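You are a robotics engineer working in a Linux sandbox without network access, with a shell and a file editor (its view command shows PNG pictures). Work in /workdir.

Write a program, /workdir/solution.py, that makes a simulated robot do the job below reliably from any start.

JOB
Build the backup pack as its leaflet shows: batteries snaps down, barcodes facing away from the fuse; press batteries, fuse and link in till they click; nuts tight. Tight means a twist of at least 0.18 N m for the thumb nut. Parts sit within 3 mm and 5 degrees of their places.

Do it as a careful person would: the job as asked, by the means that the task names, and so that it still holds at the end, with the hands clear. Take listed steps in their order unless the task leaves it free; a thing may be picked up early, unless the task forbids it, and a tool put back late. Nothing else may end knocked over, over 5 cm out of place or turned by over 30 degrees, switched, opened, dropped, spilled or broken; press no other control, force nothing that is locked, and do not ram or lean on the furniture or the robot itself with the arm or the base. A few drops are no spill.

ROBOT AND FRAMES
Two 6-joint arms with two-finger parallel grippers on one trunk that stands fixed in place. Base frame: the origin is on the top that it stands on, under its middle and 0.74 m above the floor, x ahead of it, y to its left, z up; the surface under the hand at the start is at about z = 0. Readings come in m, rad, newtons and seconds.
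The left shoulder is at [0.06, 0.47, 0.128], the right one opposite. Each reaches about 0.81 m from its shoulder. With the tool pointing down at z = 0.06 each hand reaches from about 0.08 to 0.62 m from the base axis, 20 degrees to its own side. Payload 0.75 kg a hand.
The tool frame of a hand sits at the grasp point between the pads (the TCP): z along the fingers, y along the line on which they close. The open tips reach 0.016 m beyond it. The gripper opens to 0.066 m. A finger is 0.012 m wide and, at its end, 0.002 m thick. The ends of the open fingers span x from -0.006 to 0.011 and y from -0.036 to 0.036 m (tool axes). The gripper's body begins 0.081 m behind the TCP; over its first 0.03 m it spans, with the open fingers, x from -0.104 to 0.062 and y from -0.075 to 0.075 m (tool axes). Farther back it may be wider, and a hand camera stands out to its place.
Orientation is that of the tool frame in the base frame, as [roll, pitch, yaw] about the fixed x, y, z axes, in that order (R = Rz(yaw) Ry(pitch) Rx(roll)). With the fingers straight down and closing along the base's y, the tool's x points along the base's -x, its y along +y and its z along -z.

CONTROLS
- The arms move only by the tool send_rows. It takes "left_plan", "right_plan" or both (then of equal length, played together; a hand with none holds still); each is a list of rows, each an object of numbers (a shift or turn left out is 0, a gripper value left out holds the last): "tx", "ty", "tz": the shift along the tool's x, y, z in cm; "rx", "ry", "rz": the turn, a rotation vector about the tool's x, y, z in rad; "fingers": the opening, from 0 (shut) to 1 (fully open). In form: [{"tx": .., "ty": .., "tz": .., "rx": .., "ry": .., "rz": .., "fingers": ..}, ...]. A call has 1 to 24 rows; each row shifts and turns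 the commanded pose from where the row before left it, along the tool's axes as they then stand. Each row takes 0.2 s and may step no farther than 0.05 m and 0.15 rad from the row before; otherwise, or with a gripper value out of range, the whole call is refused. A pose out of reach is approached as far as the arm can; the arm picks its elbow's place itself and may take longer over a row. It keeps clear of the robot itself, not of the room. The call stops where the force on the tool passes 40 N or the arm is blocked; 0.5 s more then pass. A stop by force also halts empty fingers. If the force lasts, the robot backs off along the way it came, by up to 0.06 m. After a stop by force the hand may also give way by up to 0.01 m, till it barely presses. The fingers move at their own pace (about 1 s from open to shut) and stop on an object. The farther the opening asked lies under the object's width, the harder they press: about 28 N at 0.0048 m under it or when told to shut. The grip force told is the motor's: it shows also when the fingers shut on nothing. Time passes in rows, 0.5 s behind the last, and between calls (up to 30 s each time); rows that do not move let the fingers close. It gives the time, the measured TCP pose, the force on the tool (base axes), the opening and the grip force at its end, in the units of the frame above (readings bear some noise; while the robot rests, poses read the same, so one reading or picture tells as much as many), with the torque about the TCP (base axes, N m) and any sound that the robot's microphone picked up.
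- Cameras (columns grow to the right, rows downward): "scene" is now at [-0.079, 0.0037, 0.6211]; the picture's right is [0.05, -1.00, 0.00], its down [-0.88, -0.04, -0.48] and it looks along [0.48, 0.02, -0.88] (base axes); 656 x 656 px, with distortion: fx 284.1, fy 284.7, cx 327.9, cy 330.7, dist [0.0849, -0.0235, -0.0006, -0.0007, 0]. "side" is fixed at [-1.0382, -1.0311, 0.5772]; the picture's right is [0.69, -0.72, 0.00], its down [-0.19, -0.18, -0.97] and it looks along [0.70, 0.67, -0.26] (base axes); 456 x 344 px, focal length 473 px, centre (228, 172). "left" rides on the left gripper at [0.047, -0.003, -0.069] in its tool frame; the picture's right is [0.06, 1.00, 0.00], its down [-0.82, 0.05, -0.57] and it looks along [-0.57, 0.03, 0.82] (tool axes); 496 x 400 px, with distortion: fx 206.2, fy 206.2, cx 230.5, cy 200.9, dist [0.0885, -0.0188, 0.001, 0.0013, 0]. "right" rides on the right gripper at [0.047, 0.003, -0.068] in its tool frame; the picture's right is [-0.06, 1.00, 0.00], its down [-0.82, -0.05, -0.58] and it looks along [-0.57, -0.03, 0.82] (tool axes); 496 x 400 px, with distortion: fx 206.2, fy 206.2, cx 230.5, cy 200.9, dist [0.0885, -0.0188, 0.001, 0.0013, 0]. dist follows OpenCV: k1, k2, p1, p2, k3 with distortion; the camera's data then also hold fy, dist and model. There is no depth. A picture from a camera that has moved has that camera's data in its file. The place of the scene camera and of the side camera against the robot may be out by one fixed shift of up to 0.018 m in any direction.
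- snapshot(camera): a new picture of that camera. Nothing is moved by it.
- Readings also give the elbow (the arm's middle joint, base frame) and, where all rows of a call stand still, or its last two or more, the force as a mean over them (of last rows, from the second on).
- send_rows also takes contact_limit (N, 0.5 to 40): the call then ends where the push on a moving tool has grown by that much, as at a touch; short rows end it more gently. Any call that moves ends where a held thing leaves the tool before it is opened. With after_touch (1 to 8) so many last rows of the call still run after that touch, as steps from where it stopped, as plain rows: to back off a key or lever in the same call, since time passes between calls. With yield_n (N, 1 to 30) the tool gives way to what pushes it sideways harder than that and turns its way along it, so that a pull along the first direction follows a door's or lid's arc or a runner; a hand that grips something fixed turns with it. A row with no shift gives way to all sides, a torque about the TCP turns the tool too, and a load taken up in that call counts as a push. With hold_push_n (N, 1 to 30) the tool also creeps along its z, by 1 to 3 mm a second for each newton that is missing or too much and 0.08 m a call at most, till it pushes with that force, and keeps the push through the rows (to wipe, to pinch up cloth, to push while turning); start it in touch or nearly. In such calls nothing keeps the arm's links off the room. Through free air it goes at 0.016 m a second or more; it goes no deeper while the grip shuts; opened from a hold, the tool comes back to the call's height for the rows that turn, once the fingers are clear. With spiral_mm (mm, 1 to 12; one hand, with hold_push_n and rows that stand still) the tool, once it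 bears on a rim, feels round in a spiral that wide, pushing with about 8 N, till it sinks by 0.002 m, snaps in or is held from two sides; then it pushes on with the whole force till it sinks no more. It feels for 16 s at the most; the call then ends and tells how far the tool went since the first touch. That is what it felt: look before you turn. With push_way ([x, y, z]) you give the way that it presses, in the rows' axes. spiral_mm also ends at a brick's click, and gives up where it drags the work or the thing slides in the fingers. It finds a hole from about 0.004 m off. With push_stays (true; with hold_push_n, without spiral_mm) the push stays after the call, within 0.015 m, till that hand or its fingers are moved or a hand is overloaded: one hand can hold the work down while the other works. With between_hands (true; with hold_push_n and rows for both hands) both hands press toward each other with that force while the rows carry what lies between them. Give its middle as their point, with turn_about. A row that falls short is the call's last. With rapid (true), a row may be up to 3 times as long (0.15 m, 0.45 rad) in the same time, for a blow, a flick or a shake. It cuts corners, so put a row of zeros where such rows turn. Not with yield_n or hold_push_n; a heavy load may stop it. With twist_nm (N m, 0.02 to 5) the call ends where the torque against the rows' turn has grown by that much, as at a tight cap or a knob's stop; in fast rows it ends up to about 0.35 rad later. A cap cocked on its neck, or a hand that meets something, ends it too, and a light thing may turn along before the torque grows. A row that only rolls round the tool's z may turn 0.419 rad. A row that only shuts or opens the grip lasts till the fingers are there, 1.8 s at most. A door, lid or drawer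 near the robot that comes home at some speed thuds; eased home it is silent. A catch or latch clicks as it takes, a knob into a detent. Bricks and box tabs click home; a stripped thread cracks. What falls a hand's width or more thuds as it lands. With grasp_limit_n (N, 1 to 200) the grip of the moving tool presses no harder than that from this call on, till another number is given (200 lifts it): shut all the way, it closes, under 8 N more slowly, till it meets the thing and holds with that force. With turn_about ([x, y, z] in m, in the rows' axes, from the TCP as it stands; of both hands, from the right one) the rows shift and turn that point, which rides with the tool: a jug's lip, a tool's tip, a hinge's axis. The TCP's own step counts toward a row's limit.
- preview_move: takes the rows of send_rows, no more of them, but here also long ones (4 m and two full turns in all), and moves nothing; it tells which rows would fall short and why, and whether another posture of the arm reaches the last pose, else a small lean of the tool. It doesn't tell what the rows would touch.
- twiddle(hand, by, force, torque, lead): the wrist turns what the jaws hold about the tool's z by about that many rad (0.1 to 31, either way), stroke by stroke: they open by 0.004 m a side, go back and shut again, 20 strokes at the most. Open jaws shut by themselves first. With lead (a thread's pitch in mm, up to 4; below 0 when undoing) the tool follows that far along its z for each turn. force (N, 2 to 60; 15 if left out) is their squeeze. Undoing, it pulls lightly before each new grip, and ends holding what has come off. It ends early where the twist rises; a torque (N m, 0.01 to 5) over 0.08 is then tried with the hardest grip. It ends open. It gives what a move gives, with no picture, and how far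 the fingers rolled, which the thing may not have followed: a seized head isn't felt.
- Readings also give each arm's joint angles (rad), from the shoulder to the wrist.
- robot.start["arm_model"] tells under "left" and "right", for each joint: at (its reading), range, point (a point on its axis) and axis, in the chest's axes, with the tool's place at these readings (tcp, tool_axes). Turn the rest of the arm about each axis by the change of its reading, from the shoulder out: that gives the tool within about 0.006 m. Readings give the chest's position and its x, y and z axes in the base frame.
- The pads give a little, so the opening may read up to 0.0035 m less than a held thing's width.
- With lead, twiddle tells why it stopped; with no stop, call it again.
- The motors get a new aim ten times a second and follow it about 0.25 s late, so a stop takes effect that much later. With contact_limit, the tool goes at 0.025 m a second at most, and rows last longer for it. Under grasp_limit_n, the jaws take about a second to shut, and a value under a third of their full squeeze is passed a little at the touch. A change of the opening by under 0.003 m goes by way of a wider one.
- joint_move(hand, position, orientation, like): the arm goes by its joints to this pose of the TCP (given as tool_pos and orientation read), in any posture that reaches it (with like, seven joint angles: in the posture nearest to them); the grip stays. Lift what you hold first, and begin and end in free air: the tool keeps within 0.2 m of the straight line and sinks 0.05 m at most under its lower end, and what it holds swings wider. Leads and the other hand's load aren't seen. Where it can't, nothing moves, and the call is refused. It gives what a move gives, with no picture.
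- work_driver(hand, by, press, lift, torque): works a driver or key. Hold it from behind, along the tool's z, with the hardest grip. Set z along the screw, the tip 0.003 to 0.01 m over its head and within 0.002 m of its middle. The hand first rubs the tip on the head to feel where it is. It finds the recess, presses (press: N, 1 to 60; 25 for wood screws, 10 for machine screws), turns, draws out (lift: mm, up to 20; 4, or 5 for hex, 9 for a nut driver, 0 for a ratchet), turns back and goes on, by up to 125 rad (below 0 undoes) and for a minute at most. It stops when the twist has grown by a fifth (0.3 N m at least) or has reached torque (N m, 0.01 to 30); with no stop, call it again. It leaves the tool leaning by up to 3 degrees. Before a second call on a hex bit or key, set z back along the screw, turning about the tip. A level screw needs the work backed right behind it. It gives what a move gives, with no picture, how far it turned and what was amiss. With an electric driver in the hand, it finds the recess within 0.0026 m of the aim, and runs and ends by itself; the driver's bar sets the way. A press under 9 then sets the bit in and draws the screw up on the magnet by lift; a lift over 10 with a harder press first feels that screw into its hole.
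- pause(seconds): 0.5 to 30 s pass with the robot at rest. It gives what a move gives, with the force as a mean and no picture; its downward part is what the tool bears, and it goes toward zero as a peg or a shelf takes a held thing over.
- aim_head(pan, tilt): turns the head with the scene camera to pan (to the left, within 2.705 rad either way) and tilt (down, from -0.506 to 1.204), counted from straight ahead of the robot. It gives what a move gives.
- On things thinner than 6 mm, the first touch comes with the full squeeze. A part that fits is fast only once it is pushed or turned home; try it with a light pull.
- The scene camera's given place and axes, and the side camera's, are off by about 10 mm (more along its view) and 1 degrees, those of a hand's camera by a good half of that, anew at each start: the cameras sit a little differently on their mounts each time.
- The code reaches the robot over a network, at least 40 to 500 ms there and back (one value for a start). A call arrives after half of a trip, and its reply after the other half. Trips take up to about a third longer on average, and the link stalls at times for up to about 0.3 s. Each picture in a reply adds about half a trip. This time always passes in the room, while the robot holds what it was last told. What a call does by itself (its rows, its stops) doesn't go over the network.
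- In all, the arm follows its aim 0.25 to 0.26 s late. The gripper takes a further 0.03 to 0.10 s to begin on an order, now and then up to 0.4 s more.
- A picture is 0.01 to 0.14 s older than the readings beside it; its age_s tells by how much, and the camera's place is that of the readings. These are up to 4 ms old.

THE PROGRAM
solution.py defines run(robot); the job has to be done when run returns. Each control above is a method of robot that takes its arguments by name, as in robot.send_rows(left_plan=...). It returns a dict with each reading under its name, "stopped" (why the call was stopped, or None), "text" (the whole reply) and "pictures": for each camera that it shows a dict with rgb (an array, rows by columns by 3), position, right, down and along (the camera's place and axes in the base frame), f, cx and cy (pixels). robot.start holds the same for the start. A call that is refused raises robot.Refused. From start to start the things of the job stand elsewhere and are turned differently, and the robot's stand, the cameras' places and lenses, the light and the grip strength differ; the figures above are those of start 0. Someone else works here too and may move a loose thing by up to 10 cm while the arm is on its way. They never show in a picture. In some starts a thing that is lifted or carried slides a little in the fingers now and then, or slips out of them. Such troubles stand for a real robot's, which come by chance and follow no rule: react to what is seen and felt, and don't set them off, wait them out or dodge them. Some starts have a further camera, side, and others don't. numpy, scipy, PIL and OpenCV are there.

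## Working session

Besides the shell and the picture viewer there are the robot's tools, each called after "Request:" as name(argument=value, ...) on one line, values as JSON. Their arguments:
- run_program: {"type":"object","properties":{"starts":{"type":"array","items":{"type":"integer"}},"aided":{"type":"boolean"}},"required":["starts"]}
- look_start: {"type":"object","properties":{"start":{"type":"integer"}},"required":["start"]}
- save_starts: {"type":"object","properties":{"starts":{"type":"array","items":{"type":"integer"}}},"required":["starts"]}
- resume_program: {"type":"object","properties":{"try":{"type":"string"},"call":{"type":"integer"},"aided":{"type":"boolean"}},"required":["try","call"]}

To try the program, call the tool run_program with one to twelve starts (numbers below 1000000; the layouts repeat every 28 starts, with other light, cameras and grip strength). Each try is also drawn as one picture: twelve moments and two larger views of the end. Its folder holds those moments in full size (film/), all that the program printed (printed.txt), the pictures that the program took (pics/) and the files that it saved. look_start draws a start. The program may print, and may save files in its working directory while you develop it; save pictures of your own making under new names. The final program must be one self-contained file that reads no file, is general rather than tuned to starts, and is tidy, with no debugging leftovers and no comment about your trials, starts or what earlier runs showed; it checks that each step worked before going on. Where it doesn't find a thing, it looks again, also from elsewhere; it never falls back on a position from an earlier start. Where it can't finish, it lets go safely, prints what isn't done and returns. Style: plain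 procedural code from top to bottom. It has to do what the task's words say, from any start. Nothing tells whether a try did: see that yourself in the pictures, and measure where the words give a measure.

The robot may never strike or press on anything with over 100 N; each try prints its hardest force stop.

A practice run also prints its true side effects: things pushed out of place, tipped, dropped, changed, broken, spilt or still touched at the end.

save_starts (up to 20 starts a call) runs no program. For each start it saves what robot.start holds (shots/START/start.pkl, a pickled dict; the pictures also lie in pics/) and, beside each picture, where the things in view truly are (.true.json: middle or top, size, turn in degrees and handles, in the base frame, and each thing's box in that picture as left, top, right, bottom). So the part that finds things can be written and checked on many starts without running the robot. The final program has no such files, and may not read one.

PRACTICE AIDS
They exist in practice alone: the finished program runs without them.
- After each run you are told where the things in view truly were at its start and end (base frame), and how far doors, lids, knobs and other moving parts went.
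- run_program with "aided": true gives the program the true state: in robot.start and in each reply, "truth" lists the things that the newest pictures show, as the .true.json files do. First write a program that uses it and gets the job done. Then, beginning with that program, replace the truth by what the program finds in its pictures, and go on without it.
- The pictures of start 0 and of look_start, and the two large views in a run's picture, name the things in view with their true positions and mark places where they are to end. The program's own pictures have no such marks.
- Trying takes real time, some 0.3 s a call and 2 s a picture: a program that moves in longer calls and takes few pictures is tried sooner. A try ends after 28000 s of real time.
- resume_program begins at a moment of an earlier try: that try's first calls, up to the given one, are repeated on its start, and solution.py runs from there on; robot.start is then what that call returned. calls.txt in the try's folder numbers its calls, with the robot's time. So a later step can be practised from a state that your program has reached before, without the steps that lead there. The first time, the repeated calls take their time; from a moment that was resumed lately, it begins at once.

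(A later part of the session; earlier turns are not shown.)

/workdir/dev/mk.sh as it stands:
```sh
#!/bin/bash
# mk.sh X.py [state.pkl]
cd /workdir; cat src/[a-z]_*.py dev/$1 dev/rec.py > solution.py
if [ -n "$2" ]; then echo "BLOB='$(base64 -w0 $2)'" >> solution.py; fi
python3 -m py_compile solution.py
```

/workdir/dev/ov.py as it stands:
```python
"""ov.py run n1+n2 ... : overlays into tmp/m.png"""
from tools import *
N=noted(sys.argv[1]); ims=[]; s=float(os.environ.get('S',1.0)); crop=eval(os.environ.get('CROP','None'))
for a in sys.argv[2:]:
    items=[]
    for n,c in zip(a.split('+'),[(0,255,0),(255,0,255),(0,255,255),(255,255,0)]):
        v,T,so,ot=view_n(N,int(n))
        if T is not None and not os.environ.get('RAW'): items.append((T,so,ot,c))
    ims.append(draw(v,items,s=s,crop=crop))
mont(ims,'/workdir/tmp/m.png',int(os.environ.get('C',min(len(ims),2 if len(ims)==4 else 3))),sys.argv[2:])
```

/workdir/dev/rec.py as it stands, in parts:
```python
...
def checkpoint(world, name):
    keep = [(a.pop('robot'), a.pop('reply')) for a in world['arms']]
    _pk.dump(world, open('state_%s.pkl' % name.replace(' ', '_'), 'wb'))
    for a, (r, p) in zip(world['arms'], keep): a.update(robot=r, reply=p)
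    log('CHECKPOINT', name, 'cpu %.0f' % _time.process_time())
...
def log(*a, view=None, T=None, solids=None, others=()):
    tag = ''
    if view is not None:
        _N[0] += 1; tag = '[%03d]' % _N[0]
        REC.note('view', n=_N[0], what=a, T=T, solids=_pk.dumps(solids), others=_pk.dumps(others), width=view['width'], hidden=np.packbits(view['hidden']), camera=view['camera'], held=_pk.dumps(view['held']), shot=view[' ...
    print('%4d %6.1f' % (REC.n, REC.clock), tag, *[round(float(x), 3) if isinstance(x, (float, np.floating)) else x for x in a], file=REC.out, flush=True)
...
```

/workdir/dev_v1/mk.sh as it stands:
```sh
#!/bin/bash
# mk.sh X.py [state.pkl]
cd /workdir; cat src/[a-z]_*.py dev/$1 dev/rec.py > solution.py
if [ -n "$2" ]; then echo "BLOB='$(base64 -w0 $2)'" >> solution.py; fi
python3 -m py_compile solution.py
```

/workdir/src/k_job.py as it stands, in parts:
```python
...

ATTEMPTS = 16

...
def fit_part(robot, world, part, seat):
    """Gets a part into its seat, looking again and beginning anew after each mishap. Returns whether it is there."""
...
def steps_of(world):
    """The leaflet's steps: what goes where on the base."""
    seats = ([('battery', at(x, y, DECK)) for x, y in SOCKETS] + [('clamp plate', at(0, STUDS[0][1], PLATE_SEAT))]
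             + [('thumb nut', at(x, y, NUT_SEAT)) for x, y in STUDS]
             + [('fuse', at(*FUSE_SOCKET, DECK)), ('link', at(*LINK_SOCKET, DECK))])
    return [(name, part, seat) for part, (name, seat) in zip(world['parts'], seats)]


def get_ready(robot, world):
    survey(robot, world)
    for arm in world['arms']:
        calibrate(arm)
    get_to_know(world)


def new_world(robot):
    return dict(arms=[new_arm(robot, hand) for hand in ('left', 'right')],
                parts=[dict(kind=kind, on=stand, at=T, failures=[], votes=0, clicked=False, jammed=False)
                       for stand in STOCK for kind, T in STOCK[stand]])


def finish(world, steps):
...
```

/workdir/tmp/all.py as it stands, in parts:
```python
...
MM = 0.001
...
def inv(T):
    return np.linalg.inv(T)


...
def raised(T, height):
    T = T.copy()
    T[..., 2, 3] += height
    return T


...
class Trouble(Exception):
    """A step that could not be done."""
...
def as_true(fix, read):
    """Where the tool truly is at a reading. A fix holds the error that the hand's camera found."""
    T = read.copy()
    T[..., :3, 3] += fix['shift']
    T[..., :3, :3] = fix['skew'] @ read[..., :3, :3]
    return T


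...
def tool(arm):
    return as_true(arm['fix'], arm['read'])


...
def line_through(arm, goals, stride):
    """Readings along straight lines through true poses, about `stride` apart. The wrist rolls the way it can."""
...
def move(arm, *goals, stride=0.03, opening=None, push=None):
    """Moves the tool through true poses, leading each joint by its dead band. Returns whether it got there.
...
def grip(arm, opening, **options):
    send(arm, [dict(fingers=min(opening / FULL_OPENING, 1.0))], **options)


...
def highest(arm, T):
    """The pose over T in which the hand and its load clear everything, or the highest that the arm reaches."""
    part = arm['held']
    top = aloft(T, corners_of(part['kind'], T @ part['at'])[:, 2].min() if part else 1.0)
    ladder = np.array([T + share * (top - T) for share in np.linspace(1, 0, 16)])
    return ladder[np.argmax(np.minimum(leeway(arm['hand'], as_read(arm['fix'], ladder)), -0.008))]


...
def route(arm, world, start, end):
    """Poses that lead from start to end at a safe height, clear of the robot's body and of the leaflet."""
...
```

```bash
cd /workdir; for s in 12 19 7 5; do echo == $s; grep "stroke\|nut at\|TROUBLE\|twist\|crack" runs/030_start$s/log.txt | cut -c1-170 | sed 's/TRUE//'; done | head -150
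```

```text
== 12
 164  289.6  stroke True 1.666 7.284 [0.12 0.06 6.64] 26.1 0.05
 170  302.2  stroke True 5.675 6.381 [-0.28  0.36  8.64] 24.5 0.05
 175  309.6  nut at [81.91 20.08 80.96]  [0.193, -0.062, 0.087] yaw -70.0 tilt 0 foot 80
 181  322.4  stroke True 5.678 5.058 [0.02 0.23 4.54] 24.7 0.02
 187  335.1  stroke True 5.668 4.156 [0.12 1.03 4.44] 24.4 0.08
 193  347.5  stroke True 5.677 3.253 [0.12 0.03 2.74] 24.6 0.05
 199  360.1  stroke True 5.674 2.35 [0.02 0.73 2.34] 25.1 0.04
 205  372.4  stroke True 5.674 1.447 [0.12 1.53 1.24] 24.5 0.01
 212  390.0  stroke False 3.55 0.882 [-0.98 -0.27  0.74] 24.1 -0.05
 217  395.8  nut at [81.98 20.06 75.75]  [0.193, -0.062, 0.082] yaw -34.0 tilt 0 foot 75
 222  404.0  stroke False 0.314 0.697 [-2.11  0.56 -0.57] 24.2 -0.09
 227  409.3  nut at [82.   20.05 75.62]  [0.193, -0.062, 0.082] yaw -34.0 tilt 0 foot 75
 262  491.6  stroke True 4.137 5.847 [-0.57  1.38  6.78] 25.7 0.03
 268  504.6  stroke True 5.68 4.943 [0.53 0.18 3.58] 24.6 0.04
 274  517.0  nut at [-82.08  20.02  79.99]  [0.19, 0.102, 0.087] yaw 12.0 tilt 0 foot 79
 283  533.7  stroke True 5.675 4.091 [-0.24  0.65  5.28] 24.5 0.05
 289  547.3  stroke True 5.664 3.189 [-0.64  1.15  5.08] 24.5 0.07
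 295  559.7  stroke True 5.666 2.287 [0.16 0.25 3.48] 24.3 0.04
 301  572.6  stroke True 5.676 1.384 [-0.84  1.45  2.88] 24.6 0.05
 309  594.8  stroke True 5.669 0.482 [0.36 0.05 2.28] 24.1 0.07
 315  606.5  stroke False 0.991 0.324 [0.56 0.25 1.68] 24.1 -0.25
 320  612.3  nut at [-82.05  20.01  75.54]  [0.19, 0.102, 0.082] yaw -169.0 tilt 0 foot 75
 327  622.9  stroke False 0.319 0.49 [-3.91  0.98 -2.23] 24.2 -0.09
 332  628.5  nut at [-82.05  20.01  75.61]  [0.19, 0.102, 0.082] yaw -170.0 tilt 0 foot 75
== 19
 179  341.5  stroke True 1.784 6.067 [0.2  0.04 6.38] 26.1 0.05
 185  354.8  stroke True 5.673 5.164 [-0.    0.04  5.98] 25.1 0.07
 190  362.8  nut at [82.01 20.01 79.96]  [0.226, -0.107, 0.087] yaw -72.0 tilt 0 foot 80
 199  380.0  stroke True 5.679 4.056 [ 1.   -0.18  4.09] 24.5 0.05
 205  393.0  stroke True 5.67 3.154 [0.9  0.02 2.89] 24.8 0.06
 211  406.8  stroke True 5.68 2.25 [ 0.5  -1.28  2.09] 24.7 0.01
 217  419.5  stroke True 5.685 1.345 [0.9  0.32 1.99] 24.8 0.05
 225  442.0  stroke True 5.691 0.439 [ 1.1   0.12 -0.11] 24.1 0.02
 232  459.2  stroke False 3.178 0 [ 0.5  -0.18 -0.41] 24.2 -0.23
 237  465.4  nut at [82.01 19.99 74.91]  [0.226, -0.107, 0.082] yaw -24.0 tilt 0 foot 75
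 242  474.0  stroke False 0.093 0 [ 0.84  0.11 -0.08] 24.1 -0.37
 247  479.2  nut at [82.02 20.   74.87]  [0.226, -0.107, 0.082] yaw -26.0 tilt 0 foot 75
 271  527.0  stroke True 1.655 5.751 [-0.51 -1.02  5.18] 26.7 0.03
 277  540.0  stroke True 5.678 4.848 [-0.61  1.38  3.58] 24.5 0.05
 282  547.8  nut at [-82.05  19.91  80.18]  [0.222, 0.057, 0.087] yaw 156.0 tilt 0 foot 80
 288  561.6  stroke True 5.681 4.276 [-0.26 -0.82  4.76] 24.7 0.03
 294  575.0  stroke True 5.678 3.372 [-0.36  0.48  4.46] 24.7 0.07
 300  587.6  stroke True 5.676 2.469 [-0.16  1.18  3.86] 24.6 0.04
 306  601.3  stroke True 5.684 1.564 [-0.36  2.98  4.46] 24.7 0.05
 314  624.2  stroke True 5.683 0.659 [-0.16  1.48  2.96] 24.4 0.05
 321  642.1  stroke False 3.362 0.124 [-0.86 -0.12  1.06] 24.2 -0.22
 326  648.3  nut at [-82.03  19.9   75.56]  [0.222, 0.057, 0.082] yaw -161.0 tilt 0 foot 75
 331  656.2  stroke False 0.138 0.536 [-0.05  0.11  1.02] 24.2 -0.43
 336  661.6  nut at [-82.01  19.9   75.85]  [0.222, 0.057, 0.082] yaw -165.0 tilt 0 foot 75
== 7
 125  196.2  TROUBLE the battery has not clicked
 209  337.6  stroke True 1.446 5.925 [-0.28 -0.76  6.  ] 26.2 0.07
 215  348.8  stroke True 5.679 5.021 [-0.48 -1.06  3.9 ] 26.0 0.03
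 220  355.1  nut at [82.05 20.11 79.89]  [0.168, -0.099, 0.087] yaw -50.0 tilt 0 foot 80
 226  367.1  stroke True 5.681 3.985 [-0.03  0.18  3.  ] 24.9 0.06
 232  378.4  stroke True 5.669 3.083 [-0.13  0.28  2.8 ] 24.7 0.06
 238  389.5  stroke True 5.682 2.178 [-0.23  1.78  2.1 ] 24.5 0.06
 244  400.4  stroke True 5.686 1.273 [-0.23  1.28  1.7 ] 24.5 0.03
 252  420.7  stroke True 5.685 0.369 [-0.23  0.48 -0.6 ] 24.2 0.04
 259  437.2  stroke False 3.562 0 [-1.53 -0.62 -0.7 ] 24.2 -0.09
 264  442.3  nut at [82.02 20.12 74.96]  [0.168, -0.099, 0.082] yaw -25.0 tilt 0 foot 75
 270  451.8  stroke False 0.731 0 [-0.7  -0.21 -0.71] 24.2 -0.11
 275  456.8  nut at [82.01 20.12 74.9 ]  [0.168, -0.099, 0.082] yaw -27.0 tilt 0 foot 75
 309  515.8  stroke True 1.368 5.917 [-0.74  0.26  5.09] 26.6 0.05
 315  526.8  stroke True 5.673 5.014 [-0.84  0.56  6.29] 25.9 0.06
 320  533.2  nut at [-82.01  20.06  79.86]  [0.171, 0.065, 0.087] yaw -46.0 tilt 0 foot 80
 326  545.2  stroke True 5.677 3.955 [-0.94  1.91  6.6 ] 24.5 0.08
 332  556.8  stroke True 5.681 3.05 [-0.34  0.11  3.  ] 24.5 0.06
 338  568.5  stroke True 5.682 2.146 [-0.24 -1.19  2.1 ] 24.6 0.05
 344  579.2  stroke True 5.672 1.244 [-0.44 -0.19  1.3 ] 24.8 0.04
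 352  599.6  stroke True 5.695 0.337 [-0.64  1.41  1.2 ] 24.7 0.05
 359  616.9  stroke False 3.658 0 [-0.74  0.01 -1.1 ] 24.4 -0.12
 364  622.1  nut at [-82.01  20.06  74.93]  [0.171, 0.065, 0.082] yaw -28.0 tilt 0 foot 75
 371  631.0  stroke False 0.057 0 [-0.98 -0.83  0.16] 24.5 -0.06
 376  637.2  nut at [-81.97  20.07  74.89]  [0.171, 0.065, 0.082] yaw -29.0 tilt 0 foot 75
== 5
 172  271.8  stroke True 1.999 6.66 [ 0.08 -0.31  6.65] 26.5 0.03
 178  283.2  stroke True 5.682 5.755 [-0.02  1.29  6.25] 25.5 0.07
 183  290.7  nut at [82.03 20.11 80.47]  [0.202, -0.078, 0.087] yaw -21.0 tilt 0 foot 80
 189  302.9  stroke True 5.683 4.565 [ 0.08 -0.1   3.71] 24.5 0.02
 195  314.8  stroke True 5.686 3.661 [-0.32 -1.2   2.91] 24.7 0.07
 201  326.2  stroke True 5.681 2.756 [-0.12 -0.1   2.11] 24.6 0.03
 207  337.6  stroke True 5.68 1.852 [-0.12  0.    1.61] 24.5 0.0
 215  358.3  stroke True 5.687 0.947 [-0.02  0.5  -0.19] 24.0 0.09
 222  375.5  stroke False 4.017 0.308 [-1.42  0.2  -0.59] 24.0 -0.15
 227  380.3  nut at [82.05 20.09 75.24]  [0.202, -0.078, 0.082] yaw -23.0 tilt 0 foot 75
 234  390.0  stroke False 0.362 0.187 [-1.75 -0.15 -0.66] 24.1 -0.25
 239  394.8  nut at [82.06 20.08 75.19]  [0.202, -0.078, 0.082] yaw -23.0 tilt 0 foot 75
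 256  424.4  stroke True 1.819 6.723 [-0.17 -0.57  7.51] 26.7 0.07
 262  435.8  stroke True 5.671 5.821 [-0.37  0.13  4.11] 25.6 0.07
 267  443.0  nut at [-81.97  20.08  80.53]  [0.154, 0.079, 0.087] yaw 124.0 tilt 0 foot 80
 273  455.6  stroke True 5.682 4.629 [-0.22  1.11  3.74] 24.9 0.05
 279  467.2  stroke True 5.684 3.724 [-0.32  0.41  1.54] 24.5 0.02
 285  479.2  stroke True 5.691 2.819 [-0.02  0.61  2.84] 24.7 0.04
 291  490.9  stroke True 5.68 1.915 [-0.12  1.61  2.54] 24.7 0.07
 297  502.5  stroke True 5.684 1.01 [-0.22  1.91  0.74] 24.8 0.05
 304  520.3  stroke False 4.19 0.343 [-0.92 -0.09 -1.76] 24.2 -0.16
 309  525.1  nut at [-82.03  20.07  75.23]  [0.154, 0.079, 0.082] yaw 112.0 tilt 0 foot 75
 314  532.9  stroke False 0.381 0.17 [-3.85 -0.   -1.82] 24.1 -0.22
 319  537.7  nut at [-82.03  20.06  75.11]  [0.154, 0.079, 0.082] yaw 112.0 tilt 0 foot 75
```

```bash
cd /workdir; grep -n "TROUBLE" runs/030_start7/log.txt; awk '$1>=108 && $1<=160' runs/030_start7/log.txt | grep -v "stand \|settle" | cut -c1-260
```

```text
134: 125  196.2  TROUBLE the battery has not clicked
 108  168.6  gripped 16.2 [ 0.46 -1.16  0.46  0.29  0.36 -0.08] [-0.2 -0.2  1.8]
 112  177.3 [058] held battery 0.975 35 [ 0.06  0.04  0.02 -0.    0.    0.02]
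 112  177.3 [059] sight base 0.879 439 [ 0.45 -0.47 -1.82  1.54  0.47  0.23] unlike 0.233
 114  179.9 [060] held battery 0.967 34 [ 0.11  0.03  0.02 -0.    0.    0.02]
 114  179.9 [061] sight base 0.874 430 [-0.01 -0.13 -0.04  0.11  0.14 -0.02] unlike 0.058
 119  186.6  entered battery [ 0.06  0.58  6.3   0.06 -0.06  0.22] [-0.6  1.   3.6] TRUE [0.15, 0.029, 0.052] yaw -91.0 tilt 1 foot 28
 120  188.6  pressed 13 [ 1.62  0.67  2.38  0.49 -0.7  -0.16] [-1.9  4.8 16.5] 
 121  190.6  pressed 19 [ 3.43  0.34  1.54  0.64 -1.28 -0.49] [-1.8  5.9 19. ] 
 122  192.9  pressed 25 [ 4.38  0.56  1.16  0.95 -1.69 -0.68] [-1.1  5.  22.2] 
 125  196.2  TROUBLE the battery has not clicked
 127  200.0 [066] spots [array([151.,  26.,  25.]), array([-184.,  205.,   25.])]
 130  210.1 [067] sight base 0.735 396 [-0.14 -0.11  1.38 -0.9   0.13 -0.09] unlike 0.192
 132  214.3 [068] sight base 0.848 358 [ 1.04 -0.44 -0.61 -0.41  0.07  0.12] unlike 0.174
 134  219.4 [069] sight base 0.84 451 [-0.02 -0.93 -0.14  0.15 -0.01 -0.02] unlike 0.053
 136  223.7 [070] sight base 0.84 514 [-0.24  0.95  1.77 -0.93  0.02  0.01] unlike 0.097
 136  223.7 [071] locate battery 4 [(0.74, 0.81, 0, 3), (0.74, 0.81, 0, 3), (0.74, 0.81, 0, 3), (0.71, 0.72, 0, 4), (0.71, 0.72, 0, 4), (0.71, 0.72, 0, 4), (0.55, 0.4, 0, 175), (0.55, 0.4, 0, 175)]
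 136  223.7  barcode 0.592 [-0.01  0.31] -0.027
 136  223.7  barcode 0.35 [0.04 0.25] 0.166
 136  223.7  barcode -0.464 [0.32 0.29] 1.117
 136  223.7  FOUND battery base [138.02  27.53  47.66] [-0.   -0.07  1.  ] TRUE [0.149, -0.015, 0.045] yaw -91.0 tilt 0 foot 21
 136  223.7  plan battery right total 5.73 first 5.73 base SEAT [-44.   -0.9  22. ] w 16.9 26.9 tip [ 0.  0. 30.] lean 3.778 0.0
 139  236.2 [072] sight base 0.782 359 [-0.34  0.4   0.72 -0.32 -0.01  0.33] unlike 0.254
 139  236.2 [073] part battery 0.68 44 0.793 [-0.03 -0.39 -0.04  0.07  0.16 -0.53]
 141  238.3 [074] sight base 0.782 367 [-0.33  0.15  0.02 -0.08 -0.08 -0.09] unlike 0.016
 141  238.3 [075] part battery 0.648 47 0.8 [ 0.04 -0.13 -0.05 -0.02  0.1  -0.14]
 143  241.7  at grasp [-1.09 -1.54 -1.9   0.16 -0.08 -0.11] [0.1 0.5 1.1]
 144  242.7  gripped 16.5 [-0.97 -0.55 -0.5  -0.07 -0.14 -0.11] [0.  0.7 7.3]
 147  246.0 [076] held battery 0.576 40 [-0.47  0.07  0.01 -0.04 -0.04  0.02]
 147  246.0 [077] sight base 0.777 284 [ 1.97 -0.8  -0.08  0.39 -0.1   0.18] unlike 0.021
 151  252.0  entered battery [ 0.09  0.01  8.37  0.05  0.06 -0.12] [ 0.  -0.4  3.8] TRUE [0.149, 0.027, 0.054] yaw -91.0 tilt 0 foot 30
 152  254.1   > send_rows ['heard: snap']
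 152  254.1  pressed 13 [ 0.12 -0.1  -0.6   0.05 -0.35 -0.08] [-0.4 -1.6 13. ] snap
 156  257.8 [078] sight base 0.772 369 [ 0.09 -0.14 -0.18  0.07  0.04  0.09] unlike 0.01
 156  257.8 [079] part battery 0.635 48 0.83 [-0.11 -0.35 -0.03  0.01  0.17  0.18]
 156  257.8  SEATED battery [ 0.35 -0.18 -0.03 -0.17  0.01  0.18] TRUE [0.149, 0.027, 0.045] yaw -91.0 tilt 0 foot 21
 156  257.8  CHECKPOINT step5 cpu 40
 156  257.8  plan battery left total 5.536 first 5.536 base SEAT [44.  -0.9 22. ] w 26.1 36.1 tip [ 0.    0.39 37.03] lean 7.347 7.5
 159  264.9 [080] sight battery board 0.772 229 [-1.75  2.44 -0.14  0.27  0.6   0.3 ] unlike 0.09
 159  264.9 [081] part battery 0.975 46 0.893 [-0.01 -0.04 -0.03  0.05 -0.    0.3 ]
 159  264.9  barcode -0.497 [0.27 0.34] 0.792
```

```bash
cd /workdir; cat > dev/drop.py <<'E'

# ---- experiment: lets go of parts on their way, to try the recovery ----
_RNG = None
_P = dict(battery=0.6, plate=0.7, nut=0.8, fuse=0.8, link=0.8)
def injected(arm, world, part, place):
    global _RNG
    if _RNG is None: _RNG = np.random.default_rng(int(abs(world['base'][0, 3]) * 1e7) + _SEED)
    if part.get('dropped', 0) >= 1 or _RNG.random() > _P[part['kind']]:
        part['dropped'] = 1
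        return
    part['dropped'] = 1
    goal = world[place['stand']] @ place['at'] @ inv(part['at'])
    up = highest(arm, tool(arm))
    goals = route(arm, world, up, highest(arm, goal))
    line = as_true(arm['fix'], line_through(arm, goals + [raised(goal, 0.03)], 0.01))
    k = int(_RNG.random() * len(line))
    move(arm, *line[:k + 1][::-3][::-1])
    arm['held'] = None
    part.update(on=None, near=tool(arm)[:3, 3])
    log('INJECTED', part['kind'], k, len(line), tool(arm)[:3, 3] / MM)
    grip(arm, part['opening'])
    raise Trouble('injected drop')

def run(robot):
    world = new_world(robot)
    steps = steps_of(world)
    get_ready(robot, world)
    checkpoint(world, 'ready')
    bad = []
    for n, step in enumerate(steps):
        if not fit_part(robot, world, *step[1:]):
            bad.append(step); log('GAVE UP', step[0])
            if step[0] == 'clamp plate': break
            step[1]['on'] = None
        checkpoint(world, 'step%d' % (n + 1))
    finish(world, bad)
_SEED = 0
E
sed -i 's/^ATTEMPTS = 16/ATTEMPTS = 12/' src/k_job.py; dev/mk.sh drop.py
```

```text
(no output)
```

Request:
run_program(starts=[3,6,8,9], aided=true)

```text
start 3: the program ran to its end; ended at 1281 s after 453 calls; force stops 0; side effects: none; picture: runs/031_start3/film.png
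truly, at the start (base frame, m): backup pack base middle [0.162, 0.003, 0.043], turned -70.0 degrees; clamp plate middle [0.181, -0.246, 0.028], turned -89.0 degrees; backup battery middle [0.195, 0.35, 0.032], turned -90.0 degrees; backup battery middle [0.195, 0.29, 0.032], turned 90.0 degrees; backup battery middle [0.195, 0.23, 0.032], turned -90.0 degrees; backup battery middle [0.14, 0.35, 0.032], turned 90.0 degrees; backup battery middle [0.14, 0.29, 0.032], turned -90.0 degrees; backup battery middle [0.14, 0.23, 0.032], turned -90.0 degrees; thumb nut middle [0.117, -0.276, 0.016], turned 91.0 degrees; thumb nut middle [0.117, -0.323, 0.016], turned 91.0 degrees; fuse carrier middle [0.116, -0.176, 0.025], turned -89.0 degrees; link plug middle [0.116, -0.228, 0.027], turned 91.0 degrees; backup pack leaflet middle [0.394, 0.002, 0.133], turned -88.0 degrees; battery board middle [0.16, 0.29, 0.011], turned -90.0 degrees; clamp board middle [0.148, -0.246, 0.009], turned -89.0 degrees; vacuum head leaflet middle [0.621, 0.02, 0.133], turned -90.0 degrees
truly, at the end (base frame, m): backup pack base middle [0.162, 0.003, 0.043], turned -70.0 degrees; clamp plate middle [0.129, -0.016, 0.045], turned -71.0 degrees; backup battery middle [0.186, 0.059, 0.045], turned -71.0 degrees; backup battery middle [0.201, 0.016, 0.046], turned -70.0 degrees; backup battery middle [0.216, -0.024, 0.045], turned -70.0 degrees; backup battery middle [0.146, 0.044, 0.045], turned -71.0 degrees; backup battery middle [0.161, 0.003, 0.045], turned -70.0 degrees; backup battery middle [0.176, -0.038, 0.045], turned -71.0 degrees; thumb nut middle [0.117, -0.276, 0.016], turned 91.0 degrees; thumb nut middle [0.117, -0.323, 0.016], turned 91.0 degrees; fuse carrier middle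 [0.116, -0.176, 0.025], turned -89.0 degrees; link plug middle [0.116, -0.228, 0.027], turned 91.0 degrees; battery board middle [0.16, 0.29, 0.011], turned -90.0 degrees; clamp board middle [0.148, -0.246, 0.009], turned -89.0 degrees; yellow t-shirt middle [0.315, 0.519, 0.011], its own corners (two of the hem, then the upper outer ends) [[0.435, 0.543, 0.013], [0.433, 0.478, 0.009], [0.347, 0.449, 0.009], [0.348, 0.592, 0.011]], the middle of its top edge [0.44, 0.522, 0.008], 27% lying open; teal t-shirt middle [0.365, -0.481, 0.011], its own corners (two of the hem, then the upper outer ends) [[0.485, -0.457, 0.013], [0.483, -0.522, 0.009], [0.397, -0.551, 0.009], [0.398, -0.408, 0.011]], the middle of its top edge [0.49, -0.478, 0.008], 28% lying open
injected drop
injected drop
injected drop
injected drop
the plate lies where neither hand can take it
the plate lies where neither hand can take it
the plate lies where neither hand can take it
the plate lies where neither hand can take it
the plate lies where neither hand can take it
the plate lies where neither hand can take it
the plate lies where neither hand can take it
the plate lies where neither hand can take it
the plate lies where neither hand can take it
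the plate lies where neither hand can take it
the plate lies where neither hand can take it
Not done: clamp plate

start 6: the program ran to its end; ended at 1676 s after 775 calls; force stops 0; side effects: none; picture: runs/031_start6/film.png
truly, at the start (base frame, m): backup pack base middle [0.167, -0.007, 0.043], turned -96.0 degrees; clamp plate middle [0.193, -0.25, 0.028], turned -90.0 degrees; backup battery middle [0.195, 0.35, 0.032], turned -90.0 degrees; backup battery middle [0.195, 0.29, 0.032], turned 90.0 degrees; backup battery middle [0.195, 0.23, 0.032], turned -90.0 degrees; backup battery middle [0.14, 0.35, 0.032], turned 90.0 degrees; backup battery middle [0.14, 0.29, 0.032], turned -90.0 degrees; backup battery middle [0.14, 0.23, 0.032], turned -90.0 degrees; thumb nut middle [0.128, -0.28, 0.016], turned 90.0 degrees; thumb nut middle [0.128, -0.327, 0.016], turned 90.0 degrees; fuse carrier middle [0.128, -0.18, 0.025], turned -90.0 degrees; link plug middle [0.128, -0.232, 0.027], turned 90.0 degrees; backup pack leaflet middle [0.389, 0.02, 0.133], turned -93.0 degrees; yellow t-shirt middle [0.315, 0.52, 0.011], its own corners (two of the hem, then the upper outer ends) [[0.435, 0.543, 0.013], [0.433, 0.478, 0.009], [0.347, 0.449, 0.009], [0.348, 0.592, 0.011]], the middle of its top edge [0.44, 0.522, 0.008], 27% lying open; battery board middle [0.16, 0.29, 0.011], turned -90.0 degrees; clamp board middle [0.16, -0.25, 0.009], turned -90.0 degrees
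truly, at the end (base frame, m): backup pack base middle [0.166, -0.007, 0.043], turned -97.0 degrees; clamp plate middle [0.187, -0.009, 0.081], turned 83.0 degrees; backup battery middle [0.213, 0.032, 0.045], turned -97.0 degrees; backup battery middle [0.207, -0.012, 0.045], turned -98.0 degrees; backup battery middle [0.171, 0.037, 0.045], turned -97.0 degrees; backup battery middle [0.166, -0.007, 0.045], turned -98.0 degrees; backup battery middle [0.16, -0.051, 0.045], turned -97.0 degrees; thumb nut middle [0.176, -0.091, 0.082], turned -35.0 degrees; thumb nut middle [0.196, 0.072, 0.082], turned 52.0 degrees; fuse carrier middle [0.123, 0.039, 0.038], turned -97.0 degrees; link plug middle [0.113, -0.041, 0.04], turned -142.0 degrees; battery board middle [0.16, 0.29, 0.011], turned -90.0 degrees; clamp board middle [0.159, -0.251, 0.009], turned -89.0 degrees; yellow t-shirt middle [0.315, 0.52, 0.011], its own corners (two of the hem, then the upper outer ends) [[0.435, 0.543, 0.013], [0.433, 0.478, 0.009], [0.347, 0.449, 0.009], [0.348, 0.592, 0.011]], the middle of its top edge [0.44, 0.522, 0.008], 27% lying open; teal t-shirt middle [0.366, -0.48, 0.011], its own corners (two of the hem, then the upper outer ends) [[0.485, -0.457, 0.013], [0.483, -0.522, 0.009], [0.397, -0.551, 0.009], [0.398, -0.408, 0.011]], the middle of its top edge [0.491, -0.478, 0.008], 28% lying open; backup pack leaflet middle [0.428, 0.016, 0.133], turned -93.0 degrees
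injected drop
the battery has slipped out of the fingers
injected drop
injected drop
the battery has slipped out of the fingers
injected drop
the plate lies where neither hand can take it
the plate lies where neither hand can take it
injected drop
injected drop
The backup pack is built.

start 8: the program ran to its end; ended at 1503 s after 757 calls; force stops 0; side effects: none; picture: runs/031_start8/film.png
truly, at the start (base frame, m): backup pack base middle [0.201, -0.003, 0.043], turned -93.0 degrees; clamp plate middle [0.163, -0.237, 0.028], turned -70.0 degrees; backup battery middle [0.187, 0.341, 0.032], turned -87.0 degrees; backup battery middle [0.19, 0.281, 0.032], turned 93.0 degrees; backup battery middle [0.194, 0.221, 0.032], turned -87.0 degrees; backup battery middle [0.132, 0.338, 0.032], turned 93.0 degrees; backup battery middle [0.135, 0.278, 0.032], turned -87.0 degrees; backup battery middle [0.139, 0.218, 0.032], turned -87.0 degrees; thumb nut middle [0.112, -0.288, 0.016], turned 110.0 degrees; thumb nut middle [0.128, -0.332, 0.016], turned 110.0 degrees; fuse carrier middle [0.079, -0.193, 0.025], turned -70.0 degrees; link plug middle [0.096, -0.242, 0.027], turned 110.0 degrees; backup pack leaflet middle [0.402, 0.021, 0.133], turned -90.0 degrees; yellow t-shirt middle [0.315, 0.52, 0.011], its own corners (two of the hem, then the upper outer ends) [[0.435, 0.543, 0.013], [0.433, 0.478, 0.009], [0.347, 0.449, 0.009], [0.348, 0.592, 0.011]], the middle of its top edge [0.44, 0.522, 0.008], 27% lying open; vacuum head leaflet middle [0.621, 0.02, 0.133], turned -90.0 degrees; clamp board middle [0.132, -0.248, 0.009], turned -70.0 degrees
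truly, at the end (base frame, m): backup pack base middle [0.201, -0.003, 0.043], turned -93.0 degrees; clamp plate middle [0.22, -0.004, 0.081], turned -93.0 degrees; backup battery middle [0.244, 0.039, 0.045], turned -92.0 degrees; backup battery middle [0.242, -0.005, 0.045], turned -93.0 degrees; backup battery middle [0.24, -0.048, 0.045], turned -92.0 degrees; backup battery middle [0.202, 0.041, 0.046], turned -92.0 degrees; backup battery middle [0.2, -0.003, 0.045], turned -92.0 degrees; backup battery middle [0.197, -0.047, 0.045], turned -93.0 degrees; thumb nut middle [0.217, -0.085, 0.082], turned -31.0 degrees; thumb nut middle [0.225, 0.078, 0.082], turned 71.0 degrees; fuse carrier middle [0.154, 0.04, 0.038], turned -93.0 degrees; link plug middle [0.15, -0.04, 0.039], turned 86.0 degrees; battery board middle [0.155, 0.28, 0.011], turned -87.0 degrees; clamp board middle [0.132, -0.25, 0.009], turned -70.0 degrees; yellow t-shirt middle [0.315, 0.52, 0.011], its own corners (two of the hem, then the upper outer ends) [[0.435, 0.543, 0.013], [0.433, 0.478, 0.009], [0.347, 0.449, 0.009], [0.348, 0.592, 0.011]], the middle of its top edge [0.44, 0.522, 0.008], 27% lying open; teal t-shirt middle [0.366, -0.48, 0.011], its own corners (two of the hem, then the upper outer ends) [[0.485, -0.457, 0.013], [0.483, -0.522, 0.009], [0.397, -0.551, 0.009], [0.398, -0.408, 0.011]], the middle of its top edge [0.491, -0.478, 0.008], 28% lying open
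injected drop
the battery has slipped out of the fingers
injected drop
the battery has slipped out of the fingers
injected drop
the fingers do not get round the battery
the battery does not sit as expected in the fingers
injected drop
the battery is not where it was
injected drop
injected drop
the parts board is not in sight
the right hand can't get to its place by the battery board
injected drop
the parts board is not in sight
The backup pack is built.

start 9: the program ran to its end; ended at 2782 s after 1113 calls; force stops 10, the hardest at 53 N; side effects: none; picture: runs/031_start9/film.png
truly, at the start (base frame, m): backup pack base middle [0.167, 0.014, 0.043], turned -105.0 degrees; clamp plate middle [0.181, -0.242, 0.028], turned -72.0 degrees; backup battery middle [0.195, 0.35, 0.032], turned -90.0 degrees; backup battery middle [0.195, 0.29, 0.032], turned 90.0 degrees; backup battery middle [0.195, 0.23, 0.032], turned -90.0 degrees; backup battery middle [0.14, 0.35, 0.032], turned 90.0 degrees; backup battery middle [0.14, 0.29, 0.032], turned -90.0 degrees; backup battery middle [0.14, 0.23, 0.032], turned -90.0 degrees; thumb nut middle [0.129, -0.29, 0.016], turned 108.0 degrees; thumb nut middle [0.143, -0.335, 0.016], turned 108.0 degrees; fuse carrier middle [0.098, -0.195, 0.025], turned -72.0 degrees; link plug middle [0.114, -0.245, 0.027], turned 108.0 degrees; backup pack leaflet middle [0.396, 0.024, 0.133], turned -88.0 degrees; clamp board middle [0.15, -0.252, 0.009], turned -72.0 degrees; battery board middle [0.16, 0.29, 0.011], turned -90.0 degrees; vacuum head leaflet middle [0.621, 0.02, 0.133], turned -90.0 degrees
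truly, at the end (base frame, m): backup pack base middle [0.167, 0.014, 0.043], turned -105.0 degrees; clamp plate middle [0.186, 0.01, 0.081], turned 75.0 degrees; backup battery middle [0.218, 0.047, 0.045], turned -104.0 degrees; backup battery middle [0.207, 0.004, 0.045], turned -104.0 degrees; backup battery middle [0.196, -0.039, 0.045], turned -105.0 degrees; backup battery middle [0.265, 0.223, 0.013], turned 138.0 degrees; backup battery middle [0.146, 0.14, 0.013], turned -9.0 degrees; backup battery middle [0.059, -0.031, 0.024], turned 132.0 degrees; thumb nut middle [0.166, -0.07, 0.082], turned 161.0 degrees; thumb nut middle [0.207, 0.089, 0.082], turned 113.0 degrees; fuse carrier middle [0.13, 0.065, 0.038], turned 75.0 degrees; link plug middle [0.109, -0.012, 0.039], turned 76.0 degrees; battery board middle [0.159, 0.303, 0.011], turned -92.0 degrees; clamp board middle [0.15, -0.252, 0.009], turned -72.0 degrees; teal t-shirt middle [0.365, -0.481, 0.011], its own corners (two of the hem, then the upper outer ends) [[0.485, -0.457, 0.013], [0.483, -0.522, 0.009], [0.397, -0.551, 0.009], [0.398, -0.408, 0.011]], the middle of its top edge [0.49, -0.478, 0.008], 28% lying open; yellow t-shirt middle [0.315, 0.519, 0.011], its own corners (two of the hem, then the upper outer ends) [[0.435, 0.543, 0.013], [0.433, 0.478, 0.009], [0.347, 0.449, 0.009], [0.348, 0.592, 0.011]], the middle of its top edge [0.44, 0.522, 0.008], 27% lying open
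injected drop
injected drop
injected drop
injected drop
the fingers do not get round the battery
the fingers do not get round the battery
the fingers do not get round the battery
the fingers do not get round the battery
the fingers do not get round the battery
the fingers do not get round the battery
the fingers do not get round the battery
the fingers do not get round the battery
the fingers do not get round the battery
the fingers do not get round the battery
the fingers do not get round the battery
injected drop
the left hand can't get to its place
the left hand can't get to its place
the left hand can't get to its place
the left hand can't get to its place
the left hand can't get to its place
the left hand can't get to its place
the left hand can't get to its place
the left hand can't get to its place
the left hand can't get to its place
the left hand can't get to its place
the left hand can't get to its place
the left hand can't get to its place
injected drop
the fingers do not get round the battery
the left hand can't get to its place
the left hand can't get to its place
the left hand can't get to its place
the battery is not where it was
the fingers do not get round the battery
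the left hand can't get to its place
the left hand can't get to its place
the battery lies where neither hand can take it
the battery's barcode is not where it was thought to be
injected drop
injected drop
the left hand can't get to its place
the fingers do not get round the nut
injected drop
the parts board is not in sight
Not done: battery, battery, battery
```

```bash
cd /workdir; grep "INJECTED\|FOUND\|TROUBLE\|plan \|GAVE\|stopped\|at grasp\|CHECKP\|  >" runs/031_start9/log.txt | cut -c1-215 | awk '$1>=150 && $1<=480' | head -90
```

```text
 150  341.6  FOUND battery battery board [186.77 181.56  12.59] [-0.07  0.98  0.19] TRUE [0.176, 0.171, 0.013] yaw -176.0 tilt 78 foot -1
 150  341.6  plan battery left total 14.981 first 9.587 base rest [  2.65 -43.6   22.  ] w 26.1 36.1 tip [-0.   -2.38 24.17] lean 26.958 52.5
 156  363.4  at grasp [ 3.78 -0.69 -1.52  0.09  0.62 -0.26] [ 1.3 -1.   5.4]
 170  390.5  plan battery right total 5.394 first 5.394 base SEAT [44.  41.1 22. ] w 26.1 36.1 tip [ 0.  0. 37.] lean 0.0 0.0
 177  406.7  at grasp [ 0.53 -0.08  0.66 -0.08  0.21  0.19] [0.5 1.7 0.9]
 184  421.7   > send_rows ['heard: snap']
 188  426.2  CHECKPOINT step3 cpu 70
 191  433.6  plan battery left total 4.837 first 4.837 base SEAT [ 0.  -0.9 22. ] w 26.1 36.1 tip [ 0.  0. 30.] lean 0.551 0.0
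 195  441.6  at grasp [-0.11  0.65  1.02 -0.31 -0.03 -0.34] [0.9 0.1 0.8]
 198  448.0  INJECTED battery 32 42 [177.18  54.06 147.56]
 199  449.3  TROUBLE injected drop
 210  479.7  FOUND battery base [163.03 113.56  30.67] [0.96 0.26 0.02] TRUE [0.151, 0.105, 0.03] yaw 104.0 tilt 90 foot 21
 210  479.7  plan battery left total 15.844 first 11.023 battery board rest [ 59.6  -52.35   8.  ] w 26.1 36.1 tip [ 0.   -2.38 31.17] lean 36.604 52.5
 217  508.7  at grasp [-13.01   2.13 -16.13  -0.86  -0.62   2.1 ] [-5.5 19.9 29.8]
 217  508.7  TROUBLE the fingers do not get round the battery
 217  508.7  plan battery left total 17.156 first 12.335 battery board rest [ 59.6  -52.35   8.  ] w 26.1 36.1 tip [-0.   -2.38 24.17] lean 36.708 52.5
 233  545.1  at grasp [ 16.49  -3.17 -17.96   1.22   0.52   2.13] [-1.   3.2  6.9]
 233  545.1  TROUBLE the fingers do not get round the battery
 233  545.1  plan battery left total 19.721 first 14.9 battery board rest [ 59.6  -52.35   8.  ] w 26.1 33.1 tip [ 0.    0.91 15.19] lean 51.195 37.5
 249  582.9  at grasp [-25.23   3.15 -17.34  -0.91  -0.67   2.98] [-4.5 15.4 21.7]
 249  582.9  TROUBLE the fingers do not get round the battery
 249  582.9  plan battery left total 21.951 first 17.13 battery board rest [ 59.6  -52.35   8.  ] w 26.1 33.1 tip [ 0.    1.19 14.91] lean 37.493 52.5
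 265  622.3  at grasp [ 11.64  -1.84 -12.77   1.18   0.14   1.79] [-1.   2.8  8.6]
 265  622.3  TROUBLE the fingers do not get round the battery
 265  622.3  plan battery left total 22.967 first 18.133 base rest [  2.65 -43.6   22.  ] w 26.1 33.1 tip [ 0.    1.19 14.91] lean 37.324 52.5
 281  661.4  at grasp [ -9.03   3.43 -10.23  -1.15  -0.02   1.26] [-1.1  0.8  7.1]
 281  661.4  TROUBLE the fingers do not get round the battery
 281  661.4  plan battery left total 25.62 first 20.799 battery board rest [ 59.6  -52.35   8.  ] w 26.1 33.1 tip [ 0.    0.91 27.19] lean 53.127 37.5
 296  692.6  at grasp [-26.43   5.24 -16.84  -1.87  -0.7    3.45] [-3.5 16.4 35.6]
 296  692.6  TROUBLE the fingers do not get round the battery
 296  692.6  plan battery left total 26.276 first 21.455 battery board rest [ 59.6  -52.35   8.  ] w 26.1 33.1 tip [ 0.    1.19 14.91] lean 37.765 52.5
 308  721.0  at grasp [ 13.24  -4.44 -12.52   1.29   0.56   1.76] [-3.1  7.4 17.7]
 308  721.0  TROUBLE the fingers do not get round the battery
 308  721.0  plan battery left total 19.073 first 6.116 base rest [-64.57 -23.14  33.2 ] w 26.1 36.1 tip [ 0. -3. 33.] lean 4.87 0.0
 315  747.7  at grasp [-1.24  1.56 -7.66 -1.55 -0.28  0.98] [0.1 0.1 0.8]
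 315  747.7  TROUBLE the fingers do not get round the battery
 315  747.7  plan battery left total 19.271 first 6.314 base rest [-64.57 -23.14  33.2 ] w 26.1 36.1 tip [-0. -3. 33.] lean 4.746 0.0
 330  784.8  at grasp [ 0.69 -0.34 -6.39  1.18  0.23  1.  ] [-1.1 -0.1  0.7]
 330  784.8  TROUBLE the fingers do not get round the battery
 330  784.8  plan battery left total 21.136 first 7.693 base rest [ 79.6  -64.25  33.2 ] w 48.5 58.5 tip [ 0. -3. 24.] lean 4.434 0.0
 336  808.2  at grasp [-1.14 -1.08 -6.14  0.27 -1.09  0.98] [ 0.8 -0.8  0.6]
 336  808.2  TROUBLE the fingers do not get round the battery
 336  808.2  plan battery right total 23.142 first 9.7 base rest [ 79.6  -64.25  33.2 ] w 48.5 58.5 tip [ 0.78 -2.9  24.  ] lean 10.721 15.0
 343  835.9  at grasp [-4.49 -0.26 -5.42  0.29 -0.59 -0.47] [-0.9  2.6  6.6]
 343  835.9  TROUBLE the fingers do not get round the battery
 343  835.9  GAVE UP battery
 343  835.9  CHECKPOINT step4 cpu 199
 347  848.8  plan battery left total 7.539 first 7.539 base SEAT [-44.   -0.9  22. ] w 16.9 26.9 tip [ 0.78 -0.   37.1 ] lean 15.139 15.0
 358  868.0  at grasp [ 1.36  2.49 -2.01 -0.07 -0.22  1.06] [ 0.8 -1.   1.8]
 361  873.9  INJECTED battery 12 42 [164.5  294.98 158.23]
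 362  875.2  TROUBLE injected drop
 372  901.2  FOUND battery battery board [269.41 243.83  12.68] [-0.77  0.63 -0.01] TRUE [0.26, 0.232, 0.013] yaw -147.0 tilt 90 foot 0
 372  901.2  plan battery left total 17.009 first 12.032 base rest [-81.6  -39.65  22.  ] w 16.9 26.9 tip [ 2.38 -0.   31.17] lean 38.301 52.5
 381  935.4  TROUBLE the left hand can't get to its place
 381  935.4  plan battery left total 16.921 first 11.942 battery board rest [ -0.53 -51.96   8.  ] w 16.9 26.9 tip [ 2.38 -0.   31.17] lean 38.654 52.5
 396  971.6  TROUBLE the left hand can't get to its place
 396  971.6  plan battery left total 21.467 first 16.488 battery board rest [ -0.53 -51.96   8.  ] w 16.9 26.9 tip [-5.88 -0.   36.88] lean 45.627 45.0
 410 1001.6  TROUBLE the left hand can't get to its place
 410 1001.6  plan battery left total 23.435 first 18.458 base rest [-81.6  -39.65  22.  ] w 16.9 23.9 tip [-1.19  0.   40.91] lean 38.14 52.5
 425 1038.1  TROUBLE the left hand can't get to its place
 425 1038.1  plan battery left total 22.243 first 17.266 base rest [-81.6  -39.65  22.  ] w 16.9 23.9 tip [-1.06  0.   15.06] lean 45.256 45.0
 440 1074.5  TROUBLE the left hand can't get to its place
 440 1074.5  plan battery left total 22.857 first 17.88 base rest [-81.6  -39.65  22.  ] w 16.9 26.9 tip [ 2.38 -0.   38.17] lean 36.821 52.5
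 455 1110.9  TROUBLE the left hand can't get to its place
 455 1110.9  plan battery left total 21.016 first 16.039 base rest [-81.6  -39.65  22.  ] w 16.9 26.9 tip [ 2.12 -0.   11.88] lean 44.395 45.0
 470 1152.2  TROUBLE the left hand can't get to its place
 470 1152.2  plan battery left total 25.245 first 20.268 base rest [-81.6  -39.65  22.  ] w 16.9 26.9 tip [-5.88 -0.   36.88] lean 43.454 45.0
```

```bash
cd /workdir; awk '$1>=210 && $1<=233' runs/031_start9/log.txt | cut -c1-215; awk '$1>=372 && $1<=381' runs/031_start9/log.txt | cut -c1-215 | tail -16
```

```text
 210  479.7 [117] sight base 0.776 276 [-0.64  1.18 -0.16 -0.24 -0.26 -0.32] unlike 0.105
 210  479.7 [118] locate battery 4 [(0.68, 0.76, 0, 88), (0.68, 0.76, 0, 88), (0.68, 0.76, 0, 88), (0.63, 0.57, 0, 88), (0.63, 0.57, 0, 88), (0.63, 0.57, 0, 88), (0.53, 0.61, 0, 87), (0.52, 0.61, 0, 87)]
 210  479.7  barcode 0.819 [-0.04  0.23] -0.154
 210  479.7  barcode 0.928 [-0.03  0.41] -0.079
 210  479.7  barcode 0.904 [0.01 0.2 ] 0.036
 210  479.7  barcode 0.835 [-0.03  0.49] -0.065
 210  479.7  FOUND battery base [163.03 113.56  30.67] [0.96 0.26 0.02] TRUE [0.151, 0.105, 0.03] yaw 104.0 tilt 90 foot 21
 210  479.7  plan battery left total 15.844 first 11.023 battery board rest [ 59.6  -52.35   8.  ] w 26.1 36.1 tip [ 0.   -2.38 31.17] lean 36.604 52.5
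 213  500.6 [119] sight base 0.797 255 [-4.51 -3.29 -6.17 -0.44  1.07  0.88] unlike 0.1
 213  500.6 [120] part battery 0.85 47 0.865 [ 0.01 -0.05 -0.02  0.04  0.02 -0.08]
 215  504.1 [121] sight base 0.655 225 [-1.35 -0.56  1.15 -0.13 -0.09 -0.4 ] unlike 0.061
 215  504.1 [122] part battery 0.734 68 0.869 [ 0.02  0.02 -0.04  0.1   0.16  0.03]
 215  504.1  barcode 0.61 [-0.03  0.23] -0.146
 216  506.9  settle [-2.39  0.88 -1.17 -0.24 -0.07  0.39]
 217  508.7  at grasp [-13.01   2.13 -16.13  -0.86  -0.62   2.1 ] [-5.5 19.9 29.8]
 217  508.7  TROUBLE the fingers do not get round the battery
 217  508.7  plan battery left total 17.156 first 12.335 battery board rest [ 59.6  -52.35   8.  ] w 26.1 36.1 tip [-0.   -2.38 24.17] lean 36.708 52.5
 220  523.6 [123] sight base 0.916 282 [-2.83 -1.81 -3.18 -0.61  2.22  0.86] unlike 0.13
 220  523.6 [124] part battery 0.889 51 0.795 [-0.37 -0.05 -0.01  0.01 -0.07 -0.35]
 222  526.5 [125] sight base 0.896 319 [-2.05 -1.12 -0.88  0.38 -0.32 -0.35] unlike 0.059
 222  526.5 [126] part battery 0.858 49 0.814 [ 0.06 -0.06 -0.02 -0.   -0.05 -0.52]
 224  529.5 [127] sight base 0.929 317 [-0.52 -0.32 -0.76  0.   -0.21 -0.03] unlike 0.005
 224  529.5 [128] part battery 0.892 51 0.821 [ 0.12 -0.02 -0.03 -0.01 -0.04  0.12]
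 226  532.6 [129] sight base 0.939 323 [-0.18  0.24 -0.45 -0.07 -0.18  0.01] unlike 0.002
 226  532.6 [130] part battery 0.93 56 0.83 [ 0.17 -0.07 -0.03  0.   -0.09 -0.15]
 228  535.7 [131] sight base 0.93 330 [ 0.08 -0.14 -0.33  0.03 -0.08  0.12] unlike 0.003
 228  535.7 [132] part battery 0.928 56 0.826 [ 0.1  -0.05 -0.04 -0.01 -0.08 -0.11]
 228  535.7  barcode 0.996 [-0.03  0.35] -0.092
 229  538.3  settle [ 13.44  -1.81 -16.52   0.8    0.52   1.88]
 230  539.8  settle [ 12.64  -0.58 -14.42   0.81   0.38   1.71]
 231  541.4  settle [ 12.26  -0.32 -13.98   0.81   0.27   1.73]
 232  542.9  settle [ 12.78  -1.05 -13.87   1.04   0.27   1.73]
 233  545.1  at grasp [ 16.49  -3.17 -17.96   1.22   0.52   2.13] [-1.   3.2  6.9]
 233  545.1  TROUBLE the fingers do not get round the battery
 233  545.1  plan battery left total 19.721 first 14.9 battery board rest [ 59.6  -52.35   8.  ] w 26.1 33.1 tip [ 0.    0.91 15.19] lean 51.195 37.5
 372  901.2 [219] locate battery 4 [(0.75, 0.83, 0, 90), (0.75, 0.83, 0, 90), (0.75, 0.83, 0, 90), (0.72, 0.84, 0, 91), (0.72, 0.84, 0, 91), (0.72, 0.84, 0, 91), (0.71, 0.78, 0, 88), (0.7, 0.78, 0, 88)]
 372  901.2  barcode 0.409 [0.24 0.22] 1.09
 372  901.2  barcode 0.296 [0.01 0.28] 0.038
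 372  901.2  barcode 0.305 [0.02 0.31] 0.059
 372  901.2  FOUND battery battery board [269.41 243.83  12.68] [-0.77  0.63 -0.01] TRUE [0.26, 0.232, 0.013] yaw -147.0 tilt 90 foot 0
 372  901.2  plan battery left total 17.009 first 12.032 base rest [-81.6  -39.65  22.  ] w 16.9 26.9 tip [ 2.38 -0.   31.17] lean 38.301 52.5
 375  925.1 [220] sight battery board 0.653 134 [ 6.65 -4.44  1.94 -0.66  1.32 -0.44] unlike 0.155
 375  925.1 [221] part battery 0.99 35 0.837 [ 0.22  0.01 -0.01 -0.13 -0.19  0.35]
 377  928.8 [222] sight battery board 0.568 108 [-0.67 -5.26  0.27 -0.64  0.03 -1.03] unlike 0.082
 377  928.8 [223] part battery 0.933 52 0.868 [-0.04 -0.02 -0.02 -0.07 -0.1   0.1 ]
 378  931.5  settle [-6.35  5.88 -4.95 -2.71 -1.72  0.59]
 379  932.8  settle [-7.27  7.98 -3.83 -3.02 -1.8   0.32]
 380  934.1  settle [-7.07  8.12 -3.3  -3.09 -1.78  0.64]
 381  935.4  settle [-7.19  9.48 -3.05 -3.18 -1.72  0.68]
 381  935.4  TROUBLE the left hand can't get to its place
 381  935.4  plan battery left total 16.921 first 11.942 battery board rest [ -0.53 -51.96   8.  ] w 16.9 26.9 tip [ 2.38 -0.   31.17] lean 38.654 52.5
```

```bash
cd /workdir/dev; python3 ov.py 31_9 117 121+122 131+132 218 220+221 222+223; ls ../runs/031_start9 ../runs/031_start9/film | head -40
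```

```text
../runs/031_start9:
calls.txt
film
film.png
log.pkl
log.txt
pics
printed.txt
solution.py
state_ready.pkl
state_step1.pkl
state_step10.pkl
state_step11.pkl
state_step2.pkl
state_step3.pkl
state_step4.pkl
state_step5.pkl
state_step6.pkl
state_step7.pkl
state_step8.pkl
state_step9.pkl

../runs/031_start9/film:
00_0s.png
01_70s.png
02_159s.png
03_316s.png
04_566s.png
05_801s.png
06_1213s.png
07_1569s.png
08_1938s.png
09_2210s.png
10_2588s.png
11_2782s.png
```

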